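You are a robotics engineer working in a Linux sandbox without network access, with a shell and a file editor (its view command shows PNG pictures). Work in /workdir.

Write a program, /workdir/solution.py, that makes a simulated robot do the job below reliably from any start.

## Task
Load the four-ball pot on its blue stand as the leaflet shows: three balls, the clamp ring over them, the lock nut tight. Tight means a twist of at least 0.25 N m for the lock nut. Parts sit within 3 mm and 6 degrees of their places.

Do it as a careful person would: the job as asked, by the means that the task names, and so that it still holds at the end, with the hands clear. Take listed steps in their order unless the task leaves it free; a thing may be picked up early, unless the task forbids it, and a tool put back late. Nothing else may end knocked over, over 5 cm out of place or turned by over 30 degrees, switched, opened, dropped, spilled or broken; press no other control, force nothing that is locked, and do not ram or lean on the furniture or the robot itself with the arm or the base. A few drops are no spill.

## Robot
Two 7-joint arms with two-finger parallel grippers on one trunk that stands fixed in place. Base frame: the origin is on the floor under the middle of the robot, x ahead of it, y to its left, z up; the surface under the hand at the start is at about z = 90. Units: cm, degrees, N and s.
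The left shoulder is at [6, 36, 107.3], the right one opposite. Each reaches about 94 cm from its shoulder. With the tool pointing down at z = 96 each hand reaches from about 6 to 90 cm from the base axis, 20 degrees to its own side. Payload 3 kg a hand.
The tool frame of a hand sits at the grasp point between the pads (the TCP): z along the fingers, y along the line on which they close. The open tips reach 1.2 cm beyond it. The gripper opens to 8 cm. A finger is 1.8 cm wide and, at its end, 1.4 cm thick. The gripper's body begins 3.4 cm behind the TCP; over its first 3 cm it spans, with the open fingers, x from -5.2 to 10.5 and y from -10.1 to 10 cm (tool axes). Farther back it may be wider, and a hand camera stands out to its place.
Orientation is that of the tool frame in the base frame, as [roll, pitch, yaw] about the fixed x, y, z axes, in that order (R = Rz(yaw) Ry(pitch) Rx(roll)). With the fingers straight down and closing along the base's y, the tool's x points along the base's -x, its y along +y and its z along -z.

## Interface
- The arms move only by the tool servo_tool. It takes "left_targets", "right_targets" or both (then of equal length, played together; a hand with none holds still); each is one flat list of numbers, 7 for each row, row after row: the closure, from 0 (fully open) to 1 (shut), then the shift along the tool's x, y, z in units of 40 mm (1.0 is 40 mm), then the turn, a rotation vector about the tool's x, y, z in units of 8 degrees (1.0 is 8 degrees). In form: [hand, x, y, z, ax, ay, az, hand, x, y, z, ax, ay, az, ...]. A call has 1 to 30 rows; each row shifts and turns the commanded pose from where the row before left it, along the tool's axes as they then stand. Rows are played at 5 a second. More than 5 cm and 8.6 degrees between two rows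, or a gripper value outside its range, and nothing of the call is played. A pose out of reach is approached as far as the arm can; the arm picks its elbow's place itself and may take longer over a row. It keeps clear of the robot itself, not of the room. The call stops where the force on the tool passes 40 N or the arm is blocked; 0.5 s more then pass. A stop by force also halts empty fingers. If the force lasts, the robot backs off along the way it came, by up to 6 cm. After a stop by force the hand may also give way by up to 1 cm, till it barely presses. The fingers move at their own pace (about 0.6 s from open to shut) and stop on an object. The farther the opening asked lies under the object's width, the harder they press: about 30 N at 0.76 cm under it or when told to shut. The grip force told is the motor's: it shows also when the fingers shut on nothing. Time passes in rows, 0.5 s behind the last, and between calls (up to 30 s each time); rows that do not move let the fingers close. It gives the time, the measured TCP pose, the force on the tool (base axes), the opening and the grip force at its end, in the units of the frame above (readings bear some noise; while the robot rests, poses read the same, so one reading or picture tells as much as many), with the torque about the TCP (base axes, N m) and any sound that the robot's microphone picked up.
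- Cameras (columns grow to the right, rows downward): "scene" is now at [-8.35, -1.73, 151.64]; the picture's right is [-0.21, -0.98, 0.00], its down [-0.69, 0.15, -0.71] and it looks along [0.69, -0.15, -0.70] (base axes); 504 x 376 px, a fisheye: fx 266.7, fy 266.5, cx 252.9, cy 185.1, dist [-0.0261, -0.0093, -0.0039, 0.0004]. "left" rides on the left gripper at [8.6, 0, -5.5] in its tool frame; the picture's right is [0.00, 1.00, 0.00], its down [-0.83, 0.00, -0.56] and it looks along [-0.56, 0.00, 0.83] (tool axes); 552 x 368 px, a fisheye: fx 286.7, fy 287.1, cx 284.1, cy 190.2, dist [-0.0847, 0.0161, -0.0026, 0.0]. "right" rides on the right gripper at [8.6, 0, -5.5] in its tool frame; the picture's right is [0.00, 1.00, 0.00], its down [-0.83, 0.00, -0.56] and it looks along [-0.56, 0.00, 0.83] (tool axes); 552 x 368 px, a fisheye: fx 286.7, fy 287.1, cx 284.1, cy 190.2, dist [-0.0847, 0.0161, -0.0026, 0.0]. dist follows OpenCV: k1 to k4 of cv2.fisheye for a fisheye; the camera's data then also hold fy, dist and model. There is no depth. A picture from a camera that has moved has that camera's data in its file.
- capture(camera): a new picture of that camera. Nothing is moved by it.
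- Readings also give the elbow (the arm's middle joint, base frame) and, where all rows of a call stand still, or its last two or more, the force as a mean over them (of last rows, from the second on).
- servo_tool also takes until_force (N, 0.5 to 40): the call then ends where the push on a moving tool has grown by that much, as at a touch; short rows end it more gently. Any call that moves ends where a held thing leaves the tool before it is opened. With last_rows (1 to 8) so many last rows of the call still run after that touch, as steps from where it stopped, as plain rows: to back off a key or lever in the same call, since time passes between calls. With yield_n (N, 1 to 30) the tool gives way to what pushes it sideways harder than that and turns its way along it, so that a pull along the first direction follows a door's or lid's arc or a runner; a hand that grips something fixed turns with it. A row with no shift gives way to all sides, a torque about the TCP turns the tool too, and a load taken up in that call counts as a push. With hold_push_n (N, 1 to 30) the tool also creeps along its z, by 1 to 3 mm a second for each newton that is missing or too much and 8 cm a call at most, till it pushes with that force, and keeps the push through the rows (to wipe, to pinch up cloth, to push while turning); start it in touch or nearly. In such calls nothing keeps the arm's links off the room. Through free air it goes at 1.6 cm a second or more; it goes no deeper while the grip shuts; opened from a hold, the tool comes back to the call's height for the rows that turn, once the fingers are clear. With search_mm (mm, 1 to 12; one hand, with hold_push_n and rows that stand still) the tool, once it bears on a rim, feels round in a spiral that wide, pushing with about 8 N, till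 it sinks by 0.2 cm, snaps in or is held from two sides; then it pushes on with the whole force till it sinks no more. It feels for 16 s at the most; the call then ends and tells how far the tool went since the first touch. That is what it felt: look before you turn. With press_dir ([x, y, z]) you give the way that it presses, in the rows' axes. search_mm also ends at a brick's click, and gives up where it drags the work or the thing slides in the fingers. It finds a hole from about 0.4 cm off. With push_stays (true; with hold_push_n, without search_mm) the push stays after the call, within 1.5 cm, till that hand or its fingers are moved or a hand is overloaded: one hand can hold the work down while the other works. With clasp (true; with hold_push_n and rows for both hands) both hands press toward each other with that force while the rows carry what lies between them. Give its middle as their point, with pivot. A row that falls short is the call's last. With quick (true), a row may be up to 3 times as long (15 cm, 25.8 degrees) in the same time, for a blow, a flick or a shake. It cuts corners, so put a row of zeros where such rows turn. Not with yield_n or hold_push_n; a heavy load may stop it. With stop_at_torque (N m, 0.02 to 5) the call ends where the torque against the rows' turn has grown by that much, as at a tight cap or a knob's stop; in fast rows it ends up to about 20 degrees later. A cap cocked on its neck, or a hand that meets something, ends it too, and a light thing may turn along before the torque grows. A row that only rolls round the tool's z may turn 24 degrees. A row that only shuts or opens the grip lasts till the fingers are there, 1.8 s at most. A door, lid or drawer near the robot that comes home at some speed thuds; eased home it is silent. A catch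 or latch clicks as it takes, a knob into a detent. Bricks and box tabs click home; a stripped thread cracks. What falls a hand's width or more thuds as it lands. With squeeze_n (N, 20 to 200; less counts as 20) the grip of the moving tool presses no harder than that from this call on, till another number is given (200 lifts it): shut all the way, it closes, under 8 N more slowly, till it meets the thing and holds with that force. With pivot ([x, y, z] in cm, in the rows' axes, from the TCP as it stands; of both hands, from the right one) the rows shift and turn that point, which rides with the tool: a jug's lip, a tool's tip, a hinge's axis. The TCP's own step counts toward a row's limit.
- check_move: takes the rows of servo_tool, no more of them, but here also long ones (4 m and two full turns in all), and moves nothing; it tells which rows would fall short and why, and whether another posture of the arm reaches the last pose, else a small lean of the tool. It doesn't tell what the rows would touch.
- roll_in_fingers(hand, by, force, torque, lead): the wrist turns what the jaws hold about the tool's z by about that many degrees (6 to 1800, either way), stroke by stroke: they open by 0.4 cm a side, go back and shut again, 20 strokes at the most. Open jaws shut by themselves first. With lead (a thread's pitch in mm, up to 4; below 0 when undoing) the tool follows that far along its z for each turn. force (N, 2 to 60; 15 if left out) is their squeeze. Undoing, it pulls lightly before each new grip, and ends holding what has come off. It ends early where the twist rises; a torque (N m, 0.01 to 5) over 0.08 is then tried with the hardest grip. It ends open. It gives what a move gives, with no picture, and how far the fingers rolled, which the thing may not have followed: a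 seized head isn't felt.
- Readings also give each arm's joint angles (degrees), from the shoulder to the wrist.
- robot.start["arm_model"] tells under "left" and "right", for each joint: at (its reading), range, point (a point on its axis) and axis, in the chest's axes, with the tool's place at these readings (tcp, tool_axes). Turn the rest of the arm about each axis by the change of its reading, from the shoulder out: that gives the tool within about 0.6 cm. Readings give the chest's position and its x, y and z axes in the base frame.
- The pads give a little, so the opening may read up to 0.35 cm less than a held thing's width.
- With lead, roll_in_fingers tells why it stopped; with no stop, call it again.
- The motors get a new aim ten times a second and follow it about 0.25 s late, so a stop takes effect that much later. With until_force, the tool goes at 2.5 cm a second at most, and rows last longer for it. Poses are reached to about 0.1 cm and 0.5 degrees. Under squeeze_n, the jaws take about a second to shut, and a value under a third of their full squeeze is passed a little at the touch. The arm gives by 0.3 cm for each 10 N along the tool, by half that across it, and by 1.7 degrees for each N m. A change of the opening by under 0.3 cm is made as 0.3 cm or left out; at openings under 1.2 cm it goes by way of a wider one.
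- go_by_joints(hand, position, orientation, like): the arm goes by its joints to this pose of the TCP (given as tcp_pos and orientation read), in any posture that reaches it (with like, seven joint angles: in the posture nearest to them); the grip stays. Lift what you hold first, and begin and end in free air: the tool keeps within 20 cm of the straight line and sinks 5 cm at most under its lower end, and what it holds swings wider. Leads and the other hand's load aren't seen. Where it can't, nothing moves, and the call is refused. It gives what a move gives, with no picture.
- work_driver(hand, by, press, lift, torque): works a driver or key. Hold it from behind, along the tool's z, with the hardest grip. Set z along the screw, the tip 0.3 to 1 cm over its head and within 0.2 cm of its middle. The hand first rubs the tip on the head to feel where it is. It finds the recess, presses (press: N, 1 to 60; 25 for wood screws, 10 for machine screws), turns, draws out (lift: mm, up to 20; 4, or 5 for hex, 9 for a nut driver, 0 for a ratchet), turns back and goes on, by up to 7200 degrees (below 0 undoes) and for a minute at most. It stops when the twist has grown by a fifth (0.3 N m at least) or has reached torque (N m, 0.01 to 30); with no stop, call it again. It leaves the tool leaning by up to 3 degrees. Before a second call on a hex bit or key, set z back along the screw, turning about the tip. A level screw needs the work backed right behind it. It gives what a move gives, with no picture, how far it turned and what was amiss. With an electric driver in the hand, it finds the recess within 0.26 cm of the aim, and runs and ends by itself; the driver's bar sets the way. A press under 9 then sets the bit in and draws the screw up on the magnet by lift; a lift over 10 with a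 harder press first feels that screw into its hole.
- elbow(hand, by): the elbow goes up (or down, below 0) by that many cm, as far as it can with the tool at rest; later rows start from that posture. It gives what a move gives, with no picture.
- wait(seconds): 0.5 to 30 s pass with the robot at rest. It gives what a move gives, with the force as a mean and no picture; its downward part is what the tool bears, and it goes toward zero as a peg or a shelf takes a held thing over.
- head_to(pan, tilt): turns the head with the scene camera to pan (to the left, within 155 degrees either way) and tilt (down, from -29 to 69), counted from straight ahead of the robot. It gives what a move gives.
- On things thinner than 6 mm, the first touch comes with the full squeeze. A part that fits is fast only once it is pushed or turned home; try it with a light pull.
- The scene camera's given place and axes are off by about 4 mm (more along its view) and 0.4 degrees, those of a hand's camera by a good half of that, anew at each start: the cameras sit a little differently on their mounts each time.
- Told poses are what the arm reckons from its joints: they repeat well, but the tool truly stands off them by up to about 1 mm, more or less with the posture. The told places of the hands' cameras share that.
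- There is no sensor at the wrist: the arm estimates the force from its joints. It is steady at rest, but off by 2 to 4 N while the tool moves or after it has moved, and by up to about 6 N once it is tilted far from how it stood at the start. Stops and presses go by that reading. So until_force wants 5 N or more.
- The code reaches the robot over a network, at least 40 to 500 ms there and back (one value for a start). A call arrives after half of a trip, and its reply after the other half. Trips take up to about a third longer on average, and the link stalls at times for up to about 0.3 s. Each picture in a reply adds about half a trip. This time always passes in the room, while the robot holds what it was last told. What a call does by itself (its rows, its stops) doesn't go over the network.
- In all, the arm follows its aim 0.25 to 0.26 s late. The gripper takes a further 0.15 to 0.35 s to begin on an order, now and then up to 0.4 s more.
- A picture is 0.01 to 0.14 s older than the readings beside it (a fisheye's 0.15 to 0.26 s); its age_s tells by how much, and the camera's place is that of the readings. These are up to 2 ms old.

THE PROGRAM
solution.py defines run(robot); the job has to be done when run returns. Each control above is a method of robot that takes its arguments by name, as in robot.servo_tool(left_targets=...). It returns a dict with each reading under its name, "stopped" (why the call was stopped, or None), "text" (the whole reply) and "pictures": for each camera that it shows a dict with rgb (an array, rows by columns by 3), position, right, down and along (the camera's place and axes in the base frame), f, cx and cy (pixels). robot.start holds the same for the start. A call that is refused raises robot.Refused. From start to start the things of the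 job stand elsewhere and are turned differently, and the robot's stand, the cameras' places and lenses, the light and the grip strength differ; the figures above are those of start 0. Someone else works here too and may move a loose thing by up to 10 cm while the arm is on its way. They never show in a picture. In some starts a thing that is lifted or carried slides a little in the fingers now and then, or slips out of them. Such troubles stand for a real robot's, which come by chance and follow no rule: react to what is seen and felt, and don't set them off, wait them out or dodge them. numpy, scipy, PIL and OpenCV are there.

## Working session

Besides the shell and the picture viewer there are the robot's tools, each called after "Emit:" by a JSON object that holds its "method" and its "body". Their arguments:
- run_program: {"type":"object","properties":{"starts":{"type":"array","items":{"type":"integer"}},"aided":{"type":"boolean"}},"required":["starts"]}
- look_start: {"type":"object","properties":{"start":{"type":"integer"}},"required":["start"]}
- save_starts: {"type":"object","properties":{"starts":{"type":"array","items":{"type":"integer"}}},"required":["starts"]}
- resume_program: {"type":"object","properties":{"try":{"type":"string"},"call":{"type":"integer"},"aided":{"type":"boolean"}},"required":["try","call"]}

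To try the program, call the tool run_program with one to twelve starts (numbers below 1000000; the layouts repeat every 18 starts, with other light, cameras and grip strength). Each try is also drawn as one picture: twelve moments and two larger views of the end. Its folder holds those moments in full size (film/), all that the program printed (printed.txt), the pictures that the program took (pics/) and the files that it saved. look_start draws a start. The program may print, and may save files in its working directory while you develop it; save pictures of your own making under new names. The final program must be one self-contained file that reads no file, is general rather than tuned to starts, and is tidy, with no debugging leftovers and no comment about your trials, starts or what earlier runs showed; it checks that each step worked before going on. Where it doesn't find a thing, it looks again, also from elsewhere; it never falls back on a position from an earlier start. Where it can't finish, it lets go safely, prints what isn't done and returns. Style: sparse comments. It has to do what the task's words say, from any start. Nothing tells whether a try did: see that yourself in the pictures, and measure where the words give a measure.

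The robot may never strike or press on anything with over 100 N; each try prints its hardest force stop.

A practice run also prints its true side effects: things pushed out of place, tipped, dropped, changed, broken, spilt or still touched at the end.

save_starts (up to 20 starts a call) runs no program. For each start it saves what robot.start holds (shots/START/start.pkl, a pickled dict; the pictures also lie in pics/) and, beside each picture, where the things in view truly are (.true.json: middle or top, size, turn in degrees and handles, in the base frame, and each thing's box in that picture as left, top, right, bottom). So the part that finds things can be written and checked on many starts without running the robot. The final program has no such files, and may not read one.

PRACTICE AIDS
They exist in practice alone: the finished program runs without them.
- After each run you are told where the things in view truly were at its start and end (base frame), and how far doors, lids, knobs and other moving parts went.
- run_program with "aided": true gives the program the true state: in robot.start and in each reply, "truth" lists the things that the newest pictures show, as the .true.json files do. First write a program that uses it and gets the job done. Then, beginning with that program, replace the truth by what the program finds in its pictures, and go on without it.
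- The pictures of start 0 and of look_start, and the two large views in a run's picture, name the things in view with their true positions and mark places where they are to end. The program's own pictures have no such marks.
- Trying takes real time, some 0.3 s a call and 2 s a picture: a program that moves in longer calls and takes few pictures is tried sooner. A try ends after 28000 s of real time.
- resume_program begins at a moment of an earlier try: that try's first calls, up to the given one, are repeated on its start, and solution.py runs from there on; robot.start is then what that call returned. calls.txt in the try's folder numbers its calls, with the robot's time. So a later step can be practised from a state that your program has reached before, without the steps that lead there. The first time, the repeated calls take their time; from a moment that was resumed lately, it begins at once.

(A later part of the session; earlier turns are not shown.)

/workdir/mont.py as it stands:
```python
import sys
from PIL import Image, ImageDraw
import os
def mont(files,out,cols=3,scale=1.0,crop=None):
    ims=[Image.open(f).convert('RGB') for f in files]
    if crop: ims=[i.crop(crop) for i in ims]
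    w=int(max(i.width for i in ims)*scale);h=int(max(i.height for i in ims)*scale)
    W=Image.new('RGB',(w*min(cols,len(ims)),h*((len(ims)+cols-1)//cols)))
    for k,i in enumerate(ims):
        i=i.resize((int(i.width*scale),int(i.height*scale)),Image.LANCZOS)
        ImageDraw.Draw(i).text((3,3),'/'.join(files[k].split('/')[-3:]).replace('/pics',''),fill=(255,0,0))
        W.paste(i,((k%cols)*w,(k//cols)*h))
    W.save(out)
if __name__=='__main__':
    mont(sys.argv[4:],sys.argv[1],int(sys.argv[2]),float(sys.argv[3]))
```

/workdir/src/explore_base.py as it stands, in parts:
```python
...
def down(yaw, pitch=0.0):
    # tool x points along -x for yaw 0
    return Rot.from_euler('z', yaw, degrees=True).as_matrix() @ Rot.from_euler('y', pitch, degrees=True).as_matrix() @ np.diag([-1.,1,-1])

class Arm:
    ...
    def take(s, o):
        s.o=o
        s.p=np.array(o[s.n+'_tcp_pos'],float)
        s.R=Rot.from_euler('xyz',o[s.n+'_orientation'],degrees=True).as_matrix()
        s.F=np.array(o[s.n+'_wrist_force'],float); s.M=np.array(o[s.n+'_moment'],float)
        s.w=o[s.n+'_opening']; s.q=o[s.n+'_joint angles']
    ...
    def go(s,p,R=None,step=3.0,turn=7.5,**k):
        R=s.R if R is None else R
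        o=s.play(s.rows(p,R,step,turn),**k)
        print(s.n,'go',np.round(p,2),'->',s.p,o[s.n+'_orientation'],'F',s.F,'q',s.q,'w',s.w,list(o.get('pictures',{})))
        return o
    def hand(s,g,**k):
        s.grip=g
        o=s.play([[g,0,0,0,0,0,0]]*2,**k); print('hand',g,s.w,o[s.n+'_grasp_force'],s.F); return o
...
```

```bash
cd /workdir; d=$(ls -d runs/* | tail -1); echo $d; cut -c1-170 $d/printed.txt; tail -3 $d/calls.txt
```

```text
runs/006_start0
left go [ 45  40 125] -> [ 44.98  39.98 125.  ] [-179.7, 0.2, 179.9] F [ 1.   0.3 -0.3] q [1.2, -29.6, -5.4, 121.6, -2.3, 87.8, -3.5] w 7.99 []
     ball pot [54.4, -27.5, 91.8] -13.0 0 [90.0, 93.6]
right go [ 49.67 -26.41 100.  ] -> [ 49.62 -26.33 100.  ] [180.0, 0.0, 167.0] F [ 1.7  1.6 -0.3] q [5.3, -11.8, 7.1, 143.2, 1.9, 48.6, 24.1] w 7.99 []
right go [ 49.67 -26.41  96.  ] -> [ 49.72 -26.43  95.95] [180.0, -0.1, 167.0] F [1.  0.3 1.2] q [5.1, -7.3, 7.2, 145.3, 1.4, 42.1, 24.3] w 7.99 []
     ball pot [54.4, -27.5, 91.8] -13.0 0 [90.0, 93.6]
right go [ 49.67 -26.41  92.2 ] -> [ 49.73 -26.48  92.25] [180.0, 0.0, 167.0] F [1.2 0.6 0.4] q [5.0, -2.7, 7.3, 146.8, 0.6, 35.9, 24.9] w 7.99 []
hand 1.0 5.59 29.4 [ 0.3 -0.1  0.6]
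     ball pot [54.4, -27.6, 91.8] -13.0 0 [90.0, 93.6]
right go [ 49.67 -26.41  97.5 ] -> [ 49.72 -26.45  97.48] [180.0, -0.1, 167.0] F [-0.6  1.1 -6.5] q [5.2, -9.2, 7.2, 144.6, 1.6, 44.6, 24.1] w 5.59 []
     ball pot [54.4, -27.5, 97.1] -13.0 0 [95.3, 98.9]
right go [65.  -6.  97.5] -> [64.96 -5.96 97.54] [179.9, 0.0, 90.4] F [ 1.1 -0.5 -5.9] q [22.2, 24.9, 5.5, 98.6, -2.9, 56.5, 118.5] w 5.59 []
right go [65.  -6.  96.5] -> [65.02 -6.04 96.51] [179.9, 0.0, 89.5] F [ 0.9 -0.1 -5.5] q [22.3, 25.7, 5.3, 99.1, -2.9, 55.3, 119.2] w 5.59 []
     ball pot [65.0, -10.9, 96.1] -91.0 0 [94.3, 97.9]
STOP stopped in row 12 (right hand): the force on the tool changed by as much as was asked; the commanded pose now lies on the row's line, as far along as the tool got
right go [65. -6. 93.] -> [65.   -5.98 93.43] [180.0, 0.1, 90.1] F [ 0.8 -0.2 -4.9] q [22.5, 28.1, 5.1, 100.1, -3.2, 52.0, 118.9] w 5.59 []
     ball pot [65.0, -10.8, 93.0] -90.0 0 [91.2, 94.8]
hand 0.0 7.96 0.1 [ 0.7 -0.2 -0.3]
right go [65. -6. 99.] -> [64.98 -6.07 98.95] [-179.9, 0.1, 90.1] F [ 2.5  1.2 -0.7] q [22.4, 24.0, 5.2, 97.8, -2.5, 58.4, 118.4] w 7.96 []
     ball pot [65.0, -10.8, 93.0] -90.0 0 [91.2, 94.8]
     test ball [77.6, 9.0, 90.6] 80.0 0 [90.0, 91.3]
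     test ball [73.1, 0.7, 90.6] 94.0 0 [90.0, 91.3]
     test ball [50.0, -17.4, 90.6] -1.0 0 [90.0, 91.3]
right go [ 50.  -17.4  99. ] -> [ 49.98 -17.38  98.99] [179.7, 0.3, 180.0] F [ 1.  -0.3 -0.5] q [13.3, -5.9, 9.6, 138.5, 1.6, 47.0, 21.7] w 3.0 []
right go [ 50.  -17.4  95. ] -> [ 49.94 -17.39  94.99] [-179.8, -0.4, 179.9] F [0.2 0.3 0.7] q [13.1, -1.3, 9.8, 139.9, 0.3, 41.8, 22.8] w 3.0 []
     test ball [50.0, -17.4, 90.6] -1.0 0 [90.0, 91.3]
right go [ 50.   -17.4   91.35] -> [ 50.01 -17.37  91.35] [-179.7, 0.1, 179.8] F [1.1 0.9 1. ] q [13.2, 3.1, 9.8, 141.2, -1.4, 35.8, 24.2] w 3.0 []
hand 1.0 1.15 18.3 [1.1 0.8 0.9]
right go [ 50.  -17.4  97.5] -> [ 50.02 -17.37  97.56] [-179.9, -0.3, 179.9] F [1.1 0.9 0.1] q [13.1, -4.1, 9.9, 138.7, 1.0, 45.6, 22.4] w 1.15 []
right go [65.7 -6.  97.5] -> [65.67 -5.93 97.48] [-179.9, 0.3, -179.8] F [ 0.6 -0.2 -0.9] q [17.6, 26.3, 10.6, 97.0, -5.8, 57.0, 30.1] w 1.15 []
     test ball [77.6, 9.0, 90.6] 80.0 0 [90.0, 91.3]
     test ball [73.1, 0.7, 90.6] 94.0 0 [90.0, 91.3]
     test ball [65.7, -5.9, 96.8] 0.0 2 [96.1, 97.4]
STOP stopped in row 8 (right hand): the force on the tool changed by as much as was asked; the commanded pose now lies on the row's line, as far along as the tool got
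right go [65.7 -6.  95. ] -> [65.67 -6.03 96.05] [-179.9, 0.3, -179.8] F [ 0.4 -0.2  0.6] q [17.6, 27.2, 10.5, 97.8, -6.0, 55.3, 30.2] w 1.15 []
right go [65.67 -6.03 96.25] -> [65.68 -6.02 96.24] [180.0, -0.2, 179.7] F [ 0.4  0.6 -0.5] q [17.5, 27.3, 10.5, 97.3, -5.6, 56.1, 30.4] w 1.15 []
     test ball [77.6, 9.0, 90.6] 80.0 0 [90.0, 91.3]
     test ball [73.1, 0.7, 90.6] 94.0 0 [90.0, 91.3]
     test ball [65.7, -6.0, 95.5] -1.0 3 [94.8, 96.2]
hand 0.725 2.26 0.1 [ 0.1  1.  -0.1]
right go [ 65.  -6. 101.] -> [ 64.99  -6.01 100.93] [179.9, -0.1, -179.9] F [ 1.9  0.9 -1.1] q [17.4, 23.1, 11.0, 96.5, -4.8, 60.9, 29.8] w 2.26 []
     ball pot [65.0, -10.8, 93.0] -90.0 0 [91.2, 94.8]
     test ball [77.6, 9.0, 90.6] 80.0 0 [90.0, 91.3]
     test ball [73.1, 0.7, 90.6] 94.0 0 [90.0, 91.3]
     test ball [65.7, -5.9, 93.8] -1.0 3 [93.2, 94.5]
     test ball [77.6, 9.0, 90.6] 80.0 0 [90.0, 91.3]
     test ball [73.1, 0.7, 90.6] 94.0 0 [90.0, 91.3]
     test ball [65.7, -5.9, 93.8] -1.0 3 [93.2, 94.5]
right go [73.1  0.7 99. ] -> [73.07  0.73 99.02] [-179.9, 0.3, 135.0] F [ 0.4  0.4 -0.1] q [26.9, 46.3, 3.2, 60.9, -2.7, 72.9, 74.9] w 3.03 []
right go [73.1  0.7 95. ] -> [73.14  0.66 95.06] [179.8, -0.2, 135.0] F [0.2 0.2 0.1] q [26.5, 48.0, 3.3, 63.9, -2.3, 68.1, 74.6] w 3.03 []
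     test ball [77.6, 9.0, 90.6] 80.0 0 [90.0, 91.3]
     test ball [73.1, 0.7, 90.6] 94.0 0 [90.0, 91.3]
     test ball [65.7, -5.9, 93.8] -1.0 3 [93.2, 94.5]
right go [73.1   0.7  91.35] -> [73.1   0.78 91.37] [180.0, -0.2, 135.0] F [ 0.9 -0.6  1.9] q [26.7, 50.2, 3.1, 65.5, -2.4, 64.5, 74.7] w 3.03 []
hand 1.0 1.15 19.6 [ 1.5 -0.2  0. ]
right go [73.1  0.7 97.5] -> [73.07  0.66 97.44] [179.9, 0.2, 135.0] F [ 0.5 -0.4 -0.7] q [26.9, 46.6, 2.9, 62.7, -2.4, 70.6, 74.7] w 1.15 []
right go [64.65 -5.39 97.5 ] -> [64.69 -5.44 97.45] [-179.7, -0.1, 120.1] F [ 2.   0.8 -1.2] q [27.1, 25.0, 0.5, 98.4, -0.2, 56.9, 87.6] w 1.15 []
     test ball [77.6, 9.0, 90.6] 80.0 0 [90.0, 91.3]
     test ball [64.8, -5.5, 96.8] 80.0 6 [96.1, 97.5]
     test ball [65.7, -5.9, 93.8] -1.0 4 [93.1, 94.5]
STOP stopped in row 7 (right hand): the force on the tool changed by as much as was asked; the commanded pose now lies on the row's line, as far along as the tool got
right go [64.65 -5.39 95.  ] -> [64.68 -5.32 96.03] [-179.9, 0.0, 120.1] F [0.8 0.8 0.3] q [27.1, 26.1, 0.5, 99.0, -0.2, 55.0, 87.6] w 1.15 []
right go [64.68 -5.32 96.23] -> [64.71 -5.33 96.25] [-179.9, 0.0, 120.1] F [ 0.8  0.7 -0.2] q [27.1, 25.9, 0.5, 98.9, -0.2, 55.3, 87.6] w 1.15 []
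     test ball [77.6, 9.0, 90.6] 80.0 0 [90.0, 91.3]
     test ball [64.7, -5.4, 95.6] 80.0 6 [94.8, 96.3]
     test ball [65.7, -5.9, 93.8] -1.0 4 [93.1, 94.5]
hand 0.725 2.26 0.1 [ 1.1  0.7 -0.5]
right go [ 65.  -6. 101.] -> [ 64.98  -6.04 101.02] [179.5, -0.1, 119.6] F [ 1.6  0.5 -0.9] q [26.7, 22.4, 0.3, 97.1, 0.0, 60.0, 87.3] w 2.26 []
     ball pot [65.0, -10.8, 93.0] -90.0 0 [91.2, 94.8]
     test ball [77.6, 9.0, 90.6] 80.0 0 [90.0, 91.3]
     test ball [64.4, -6.1, 93.8] 82.0 67 [92.8, 94.9]
     test ball [65.7, -6.5, 93.8] 19.0 38 [92.8, 94.8]
     test ball [77.6, 9.0, 90.6] 80.0 0 [90.0, 91.3]
     test ball [64.4, -6.1, 93.8] 82.0 67 [92.8, 94.9]
     test ball [65.7, -6.5, 93.8] 19.0 38 [92.8, 94.8]
right go [77.6  9.  99. ] -> [74.17  5.1  99.47] [-179.9, 0.1, 164.5] F [ 1.8  0.7 -0.6] q [29.3, 65.0, 6.5, 27.1, -6.0, 88.1, 47.7] w 3.03 []
right go [77.6  9.  95. ] -> [74.11  5.03 99.3 ] [-179.8, 0.1, 164.3] F [ 1.5  0.9 -0.8] q [29.4, 63.2, 5.5, 30.5, -5.1, 86.5, 47.9] w 3.03 []
     test ball [77.6, 9.0, 90.6] 80.0 0 [90.0, 91.3]
     test ball [64.4, -6.1, 93.8] 82.0 67 [92.8, 94.9]
     test ball [65.7, -6.5, 93.8] 19.0 38 [92.8, 94.8]
right go [77.6   9.   91.35] -> [74.3   5.32 98.53] [179.9, 0.2, 166.2] F [1.3 0.5 0. ] q [29.9, 65.0, 4.5, 28.5, -4.2, 86.4, 45.8] w 3.03 []
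hand 1.0 0.0 3.6 [ 1.6  0.5 -0.2]
right go [77.6  9.  97.5] -> [74.3   5.43 98.41] [179.9, 0.3, 166.2] F [1.4 0.2 0.3] q [30.0, 65.3, 4.4, 27.9, -4.2, 86.5, 45.9] w 0.0 []
right go [64.65 -6.61 97.5 ] -> [64.67 -6.7  97.53] [179.8, 0.2, -119.9] F [1.2 0.3 0.8] q [15.8, 24.4, 12.1, 100.0, -5.7, 56.2, -30.1] w 0.0 []
     test ball [64.4, -6.1, 93.8] 82.0 67 [92.8, 94.9]
     test ball [65.7, -6.5, 93.8] 19.0 38 [92.8, 94.8]
STOP stopped in row 7 (right hand): the force on the tool changed by as much as was asked; the commanded pose now lies on the row's line, as far along as the tool got
right go [64.65 -6.61 95.  ] -> [64.71 -6.56 96.03] [179.8, 0.1, -119.8] F [0.7 1.2 1.6] q [16.0, 25.6, 12.0, 100.5, -6.1, 54.6, -29.8] w 0.0 []
right go [64.71 -6.56 96.23] -> [64.64 -6.62 96.22] [-179.7, -0.2, -120.2] F [0.7 0.6 1. ] q [16.3, 25.3, 11.7, 100.7, -6.6, 54.7, -29.0] w 0.0 []
     test ball [64.5, -6.1, 93.8] 81.0 66 [92.8, 94.9]
     test ball [65.7, -6.4, 93.8] 19.0 36 [92.9, 94.8]
hand 0.725 2.18 0.0 [0.9 0.1 0.9]
right go [ 65.  -6. 101.] -> [ 65.    -5.96 101.08] [-179.8, -0.1, -120.1] F [ 1.   1.5 -0.8] q [16.4, 23.2, 12.3, 96.3, -5.8, 61.1, -29.3] w 2.18 []
     ball pot [65.0, -10.8, 93.0] -90.0 0 [91.2, 94.8]
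     test ball [64.5, -6.1, 93.8] 81.0 66 [92.8, 94.9]
     test ball [65.7, -6.4, 93.8] 19.0 36 [92.9, 94.8]
right go [ 65.  -6. 103.] -> [ 65.08  -5.97 102.92] [179.9, -20.1, -179.7] F [ 0.4  1.3 -1.1] q [20.7, 35.8, 5.3, 70.9, 5.4, 91.6, 24.5] w 2.18 []
     clamp ring [65.9, 12.8, 91.0] 10.0 0 [90.0, 92.1]
right go [65.9 12.8 99. ] -> [65.89 12.63 99.08] [180.0, 0.0, 179.7] F [ 1.7 -0.4 -0.5] q [36.6, 48.7, 4.5, 56.8, -3.5, 74.7, 40.7] w 5.99 []
right go [65.9 12.8 95. ] -> [65.86 12.95 94.98] [179.7, 0.1, -179.7] F [1.2 0.1 0.8] q [36.5, 50.4, 4.6, 59.9, -3.6, 69.7, 40.4] w 5.99 []
     clamp ring [65.9, 12.8, 91.0] 10.0 0 [90.0, 92.1]
right go [65.9 12.8 92.6] -> [65.87 12.75 92.53] [-179.7, -0.2, 179.8] F [ 0.4  0.1 -0.1] q [36.6, 51.8, 4.3, 60.8, -3.8, 67.9, 40.9] w 5.99 []
hand 1.0 3.51 17.4 [0.1 0.  0.1]
     clamp ring [65.9, 12.8, 91.0] 10.0 0 [90.0, 92.1]
right go [65.9 12.8 98.5] -> [65.89 12.82 98.53] [179.9, -0.1, 179.8] F [ 0.6  1.4 -1.6] q [36.6, 49.1, 4.5, 56.8, -3.4, 74.2, 40.7] w 3.51 []
right go [65.  -6.  98.5] -> [65.07 -6.   98.44] [179.9, 0.0, -179.7] F [ 2.4  0.3 -2.2] q [24.4, 24.4, 2.8, 98.0, -1.2, 57.6, 27.3] w 3.51 []
     clamp ring [65.1, -6.0, 96.9] 10.0 0 [95.8, 97.9]
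STOP stopped in row 13 (right hand): the force on the tool changed by as much as was asked; the commanded pose now lies on the row's line, as far along as the tool got
right go [65. -6. 95.] -> [65.12 -5.98 96.33] [179.9, 0.0, -179.7] F [1.2 0.3 0.3] q [24.5, 25.9, 2.8, 98.9, -1.4, 55.2, 27.5] w 3.51 []
     ball pot [65.0, -10.8, 93.0] -90.0 0 [91.2, 94.8]
     test ball [77.6, 9.0, 90.6] 80.0 0 [90.0, 91.3]
     test ball [65.7, -6.4, 93.8] 19.0 33 [92.9, 94.8]
     clamp ring [65.1, -6.0, 94.8] 10.0 0 [93.7, 95.8]
     lock nut [50.7, -8.0, 91.0] 78.0 0 [90.0, 92.1]
hand 0.375 5.0 0.1 [1.8 0.4 0.4]
     ball pot [65.0, -10.8, 93.0] -90.0 0 [91.2, 94.8]
     test ball [77.6, 9.0, 90.6] 80.0 0 [90.0, 91.3]
     test ball [65.7, -6.4, 93.8] 19.0 32 [92.9, 94.8]
     clamp ring [65.1, -6.0, 94.7] 10.0 0 [93.7, 95.8]
     lock nut [50.7, -8.0, 91.0] 78.0 0 [90.0, 92.1]
right go [ 65.  -6. 101.] -> [ 65.04  -5.99 100.98] [180.0, 0.0, 179.8] F [ 2.   0.4 -0.3] q [24.5, 22.9, 2.8, 96.3, -1.2, 60.8, 27.9] w 5.0 []
     lock nut [50.7, -8.0, 91.0] 78.0 0 [90.0, 92.1]
right go [ 50.7  -8.  100. ] -> [50.65 -8.03 99.97] [179.9, 0.1, 179.8] F [ 1.4 -0.2  0. ] q [26.7, 1.3, 5.4, 128.3, -0.2, 50.3, 32.4] w 7.99 []
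right go [50.7 -8.  96. ] -> [50.67 -8.02 96.04] [-179.6, -0.1, -179.7] F [0.3 0.4 0.1] q [26.7, 5.1, 5.5, 129.9, -1.1, 45.4, 32.6] w 7.99 []
     lock nut [50.7, -8.0, 91.0] 78.0 0 [90.0, 92.1]
right go [50.7 -8.  91.6] -> [50.74 -8.03 91.59] [179.9, 0.0, 179.8] F [ 0.5 -0.2 -0.9] q [26.5, 9.8, 5.4, 131.5, -1.4, 38.7, 33.2] w 7.99 []
hand 1.0 5.51 17.8 [ 0.7 -0.8 -1.3]
     lock nut [50.7, -7.9, 91.0] 78.0 0 [90.0, 92.1]
right go [50.7 -8.  98.5] -> [50.67 -8.06 98.51] [180.0, 0.1, 179.8] F [ 1.4  0.6 -1.9] q [26.2, 2.6, 5.8, 129.0, -0.4, 48.4, 32.5] w 5.48 []
right go [65.  -6.  98.5] -> [65.01 -5.99 98.5 ] [179.9, 0.1, -179.7] F [ 0.4  0.5 -2.5] q [23.6, 24.4, 3.9, 97.9, -1.9, 57.6, 27.8] w 5.48 []
     lock nut [64.9, -6.0, 97.9] 78.0 0 [96.8, 98.9]
STOP stopped in row 13 (right hand): the force on the tool changed by as much as was asked; the commanded pose now lies on the row's line, as far along as the tool got
right go [65. -6. 95.] -> [65.06 -5.93 96.38] [-180.0, 0.1, -179.7] F [ 1.2  0.1 -0.5] q [23.7, 25.8, 3.8, 98.9, -2.0, 55.2, 27.9] w 5.48 []
     ball pot [65.0, -10.8, 93.0] -90.0 0 [91.2, 94.8]
     test ball [77.6, 9.0, 90.6] 80.0 0 [90.0, 91.3]
     test ball [65.6, -5.8, 93.8] 22.0 10 [93.0, 94.6]
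     clamp ring [65.0, -5.9, 94.7] 11.0 0 [93.7, 95.8]
     lock nut [65.0, -5.9, 95.9] 79.0 0 [94.8, 96.9]
91 115.4 s capture
92 118.9 s servo_tool
93 119.1 s capture
```

```bash
cd /workdir; cat src/explore_base.py > solution.py; cat >> solution.py <<'EOF'
def tr(o,names=('ball pot','test ball','clamp ring','lock nut')):
    for t in o.get('truth') or []:
        if t['name'] in names: print('    ',t['name'],t['centre'],t['yaw'],t['tilt'],t['foot_top_z'])
def short(o):
    print('\n'.join(l for l in o['text'].split('\n') if not l.startswith(('left','chest','head','right_elbow')))); print({k:v for k,v in o.items() if k not in ('text','pictures','truth') and not k.startswith(('left','right','chest','head'))})
def run(robot):
    R=Arm(robot,'right'); R.grip=1
    def snap(a=R,names=('ball pot','clamp ring','lock nut')): o=robot.capture(camera=a.n); tr(o,names); return o
    for i in range(4):
        o=robot.roll_in_fingers(hand='right',by=360,force=15,torque=0.4,lead=2); R.take(o); short(o); snap()
    R.grip=0; R.hand(0); R.go(R.p+[0,0,6]); snap()
    R.go([65,-6,106],down(0,20)); snap()
EOF
```

```text
(no output)
```

Emit:
{"method": "resume_program", "body": {"try": "006_start0", "call": 93, "aided": true}}

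```text
start 0: the program ran to its end; ended at 225 s after 13 calls; force stops 0; side effects: none; picture: runs/007_start0/film.png
truly, at the start (base frame, cm): ball pot middle [54.4, -27.5, 91.8], turned -13.0 degrees; test ball middle [77.6, 9.0, 90.6], turned 80.0 degrees; test ball middle [73.1, 0.7, 90.6], turned 94.0 degrees; test ball middle [50.0, -17.4, 90.6], turned -1.0 degrees; clamp ring middle [65.9, 12.8, 91.0], turned 10.0 degrees; lock nut middle [50.7, -8.0, 91.0], turned 78.0 degrees; filter funnel middle [66.8, -49.5, 93.7], turned -90.0 degrees; ball rest middle [59.0, 13.0, 91.0], turned -90.0 degrees; yellow membrane cassette middle [57.6, -51.5, 90.5], turned -90.0 degrees; filter funnel middle [66.4, -57.0, 93.7], turned -90.0 degrees; blue membrane cassette middle [57.0, -58.0, 90.5], turned -90.0 degrees; filter funnel middle [66.0, -64.5, 93.7], turned -90.0 degrees; red membrane cassette middle [58.2, -64.5, 90.5], turned -90.0 degrees
truly, at the end (base frame, cm): ball pot middle [65.1, -10.8, 93.0], turned -90.0 degrees; test ball middle [64.4, -5.5, 93.8], turned 104.0 degrees; test ball middle [65.7, -5.9, 93.8], turned 22.0 degrees; clamp ring middle [65.0, -6.0, 94.7], turned 11.0 degrees; lock nut middle [65.1, -6.0, 95.2], turned 67.0 degrees; ball rest middle [59.0, 13.0, 91.0], turned -90.0 degrees; four-ball pot leaflet middle [95.0, -8.4, 103.3], turned -103.0 degrees; computer mouse middle [43.0, 62.8, 91.9], turned -95.0 degrees
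.7] 78.0 0 [94.6, 96.7]
time_s: 177.0
right_tcp_pos: [65.04, -5.93, 96.01]
right_orientation: [-180.0, 0.6, 179.7]
right_wrist_force: [0.2, 0.7, -0.5]
right_mean force: [0.35, 0.65, -0.47]
right_moment: [0.04, -0.03, 0.1]
right_opening: 6.99
right_grasp_force: 0.1
right_joint angles: [22.4, 25.9, 5.3, 99.6, -3.2, 54.1, 29.2]
fingers rolled: 360.0
strokes: 3
{'stopped': None, 'time_s': 177.0, 'fingers rolled': 360.0, 'strokes': 3}
     ball pot [65.0, -10.8, 93.0] -91.0 0 [91.2, 94.8]
     clamp ring [65.0, -5.9, 94.7] 10.0 0 [93.7, 95.8]
     lock nut [65.0, -5.9, 95.5] 79.0 0 [94.4, 96.5]
time_s: 206.0
right_tcp_pos: [65.09, -5.99, 95.96]
right_orientation: [-179.5, 0.6, 179.5]
right_wrist_force: [1.7, 0.1, 0.6]
right_mean force: [1.66, 0.21, 0.6]
right_moment: [-0.11, 0.19, 0.1]
right_opening: 6.99
right_grasp_force: 0.0
right_joint angles: [22.3, 26.1, 5.5, 99.4, -3.8, 54.3, 29.9]
fingers rolled: 360.0
strokes: 3
{'stopped': None, 'time_s': 206.0, 'fingers rolled': 360.0, 'strokes': 3}
     ball pot [65.0, -10.8, 93.0] -91.0 0 [91.2, 94.8]
     clamp ring [65.0, -6.0, 94.7] 10.0 0 [93.7, 95.8]
     lock nut [65.1, -6.0, 95.3] 78.0 0 [94.2, 96.3]
time_s: 219.5
right_tcp_pos: [65.1, -6.01, 95.96]
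right_orientation: [-180.0, 0.7, 166.0]
right_wrist_force: [1.1, 0.1, -0.8]
right_mean force: [1.22, 0.1, -0.75]
right_moment: [-0.03, 0.18, 0.01]
right_opening: 6.92
right_grasp_force: 0.1
right_joint angles: [23.9, 26.0, 3.5, 99.5, -2.5, 54.1, 42.5]
fingers rolled: 2.0
strokes: 2
stopped: the twist at the wrist rose to the torque asked for
{'stopped': 'the twist at the wrist rose to the torque asked for', 'time_s': 219.5, 'fingers rolled': 2.0, 'strokes': 2}
     ball pot [65.1, -10.8, 93.0] -90.0 0 [91.2, 94.8]
     clamp ring [65.0, -6.0, 94.7] 11.0 0 [93.7, 95.8]
     lock nut [65.1, -6.0, 95.2] 67.0 0 [94.2, 96.3]
hand 0 7.99 0.0 [ 1.3  0.1 -0.8]
right go [ 65.1   -6.01 101.96] -> [ 65.09  -6.03 101.9 ] [-180.0, 0.7, 166.0] F [ 1.2  0.1 -1. ] q [23.8, 22.1, 3.7, 96.2, -2.1, 61.2, 42.2] w 7.99 []
     ball pot [65.1, -10.8, 93.0] -90.0 0 [91.2, 94.8]
     clamp ring [65.0, -6.0, 94.7] 11.0 0 [93.7, 95.8]
     lock nut [65.1, -6.0, 95.2] 67.0 0 [94.2, 96.3]
right go [ 65  -6 106] -> [ 65.09  -6.01 106.12] [180.0, -19.9, -179.9] F [ 1.2  0.7 -1.3] q [19.4, 35.4, 7.4, 67.0, 4.3, 95.8, 25.7] w 7.99 []
     ball pot [65.1, -10.8, 93.0] -90.0 0 [91.2, 94.8]
     clamp ring [65.0, -6.0, 94.7] 11.0 0 [93.7, 95.8]
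     lock nut [65.1, -6.0, 95.2] 67.0 0 [94.2, 96.3]
```

```bash
cd /workdir; d=$(ls -d runs/* | tail -1); echo $d; cut -c1-700 $d/printed.txt; ls $d/pics
```

```text
runs/007_start0
time_s: 147.4
right_tcp_pos: [65.02, -5.92, 96.22]
right_orientation: [179.9, 0.1, 179.6]
right_wrist_force: [0.8, 0.0, -0.1]
right_mean force: [0.77, 0.0, -0.28]
right_moment: [-0.06, 0.1, -0.09]
right_opening: 6.99
right_grasp_force: 0.0
right_joint angles: [22.7, 25.9, 4.9, 99.1, -2.5, 54.9, 28.9]
fingers rolled: 360.0
strokes: 3
{'stopped': None, 'time_s': 147.4, 'fingers rolled': 360.0, 'strokes': 3}
     ball pot [65.0, -10.8, 93.0] -91.0 0 [91.2, 94.8]
     clamp ring [65.0, -5.9, 94.7] 11.0 0 [93.7, 95.8]
     lock nut [65.0, -5.9, 95.7] 78.0 0 [94.6, 96.7]
time_s: 177.0
right_tcp_pos: [65.04, -5.93, 96.01]
right_orientation: [-180.0, 0.6, 179.7]
right_wrist_force: [0.2, 0.7, -0.5]
right_mean force: [0.35, 0.65, -0.47]
right_moment: [0.04, -0.03, 0.1]
right_opening: 6.99
right_grasp_force: 0.1
right_joint angles: [22.4, 25.9, 5.3, 99.6, -3.2, 54.1, 29.2]
fingers rolled: 360.0
strokes: 3
{'stopped': None, 'time_s': 177.0, 'fingers rolled': 360.0, 'strokes': 3}
     ball pot [65.0, -10.8, 93.0] -91.0 0 [91.2, 94.8]
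     clamp ring [65.0, -5.9, 94.7] 10.0 0 [93.7, 95.8]
     lock nut [65.0, -5.9, 95.5] 79.0 0 [94.4, 96.5]
time_s: 206.0
right_tcp_pos: [65.09, -5.99, 95.96]
right_orientation: [-179.5, 0.6, 179.5]
right_wrist_force: [1.7, 0.1, 0.6]
right_mean force: [1.66, 0.21, 0.6]
right_moment: [-0.11, 0.19, 0.1]
right_opening: 6.99
right_grasp_force: 0.0
right_joint angles: [22.3, 26.1, 5.5, 99.4, -3.8, 54.3, 29.9]
fingers rolled: 360.0
strokes: 3
{'stopped': None, 'time_s': 206.0, 'fingers rolled': 360.0, 'strokes': 3}
     ball pot [65.0, -10.8, 93.0] -91.0 0 [91.2, 94.8]
     clamp ring [65.0, -6.0, 94.7] 10.0 0 [93.7, 95.8]
     lock nut [65.1, -6.0, 95.3] 78.0 0 [94.2, 96.3]
time_s: 219.5
right_tcp_pos: [65.1, -6.01, 95.96]
right_orientation: [-180.0, 0.7, 166.0]
right_wrist_force: [1.1, 0.1, -0.8]
right_mean force: [1.22, 0.1, -0.75]
right_moment: [-0.03, 0.18, 0.01]
right_opening: 6.92
right_grasp_force: 0.1
right_joint angles: [23.9, 26.0, 3.5, 99.5, -2.5, 54.1, 42.5]
fingers rolled: 2.0
strokes: 2
stopped: the twist at the wrist rose to the torque asked for
{'stopped': 'the twist at the wrist rose to the torque asked for', 'time_s': 219.5, 'fingers rolled': 2.0, 'strokes': 2}
     ball pot [65.1, -10.8, 93.0] -90.0 0 [91.2, 94.8]
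     clamp ring [65.0, -6.0, 94.7] 11.0 0 [93.7, 95.8]
     lock nut [65.1, -6.0, 95.2] 67.0 0 [94.2, 96.3]
hand 0 7.99 0.0 [ 1.3  0.1 -0.8]
right go [ 65.1   -6.01 101.96] -> [ 65.09  -6.03 101.9 ] [-180.0, 0.7, 166.0] F [ 1.2  0.1 -1. ] q [23.8, 22.1, 3.7, 96.2, -2.1, 61.2, 42.2] w 7.99 []
     ball pot [65.1, -10.8, 93.0] -90.0 0 [91.2, 94.8]
     clamp ring [65.0, -6.0, 94.7] 11.0 0 [93.7, 95.8]
     lock nut [65.1, -6.0, 95.2] 67.0 0 [94.2, 96.3]
right go [ 65  -6 106] -> [ 65.09  -6.01 106.12] [180.0, -19.9, -179.9] F [ 1.2  0.7 -1.3] q [19.4, 35.4, 7.4, 67.0, 4.3, 95.8, 25.7] w 7.99 []
     ball pot [65.1, -10.8, 93.0] -90.0 0 [91.2, 94.8]
     clamp ring [65.0, -6.0, 94.7] 11.0 0 [93.7, 95.8]
     lock nut [65.1, -6.0, 95.2] 67.0 0 [94.2, 96.3]
113_right.json
113_right.png
116_right.json
116_right.png
119_right.json
119_right.png
122_right.json
122_right.png
125_right.json
125_right.png
128_right.json
128_right.png
130_right.json
130_right.png
```

```bash
cd /workdir; ls runs/006_start0/pics/*.png | wc -l; F=($(ls runs/006_start0/pics/*_right.png)); python3 mont.py v/a.png 3 1.1 ${F[2]} ${F[4]} ${F[5]} ${F[8]} ${F[9]} ${F[17]} ${F[23]} ${F[25]} ${F[27]} ${F[30]} ${F[33]} runs/007_start0/pics/128_right.png
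```

```text
38
```

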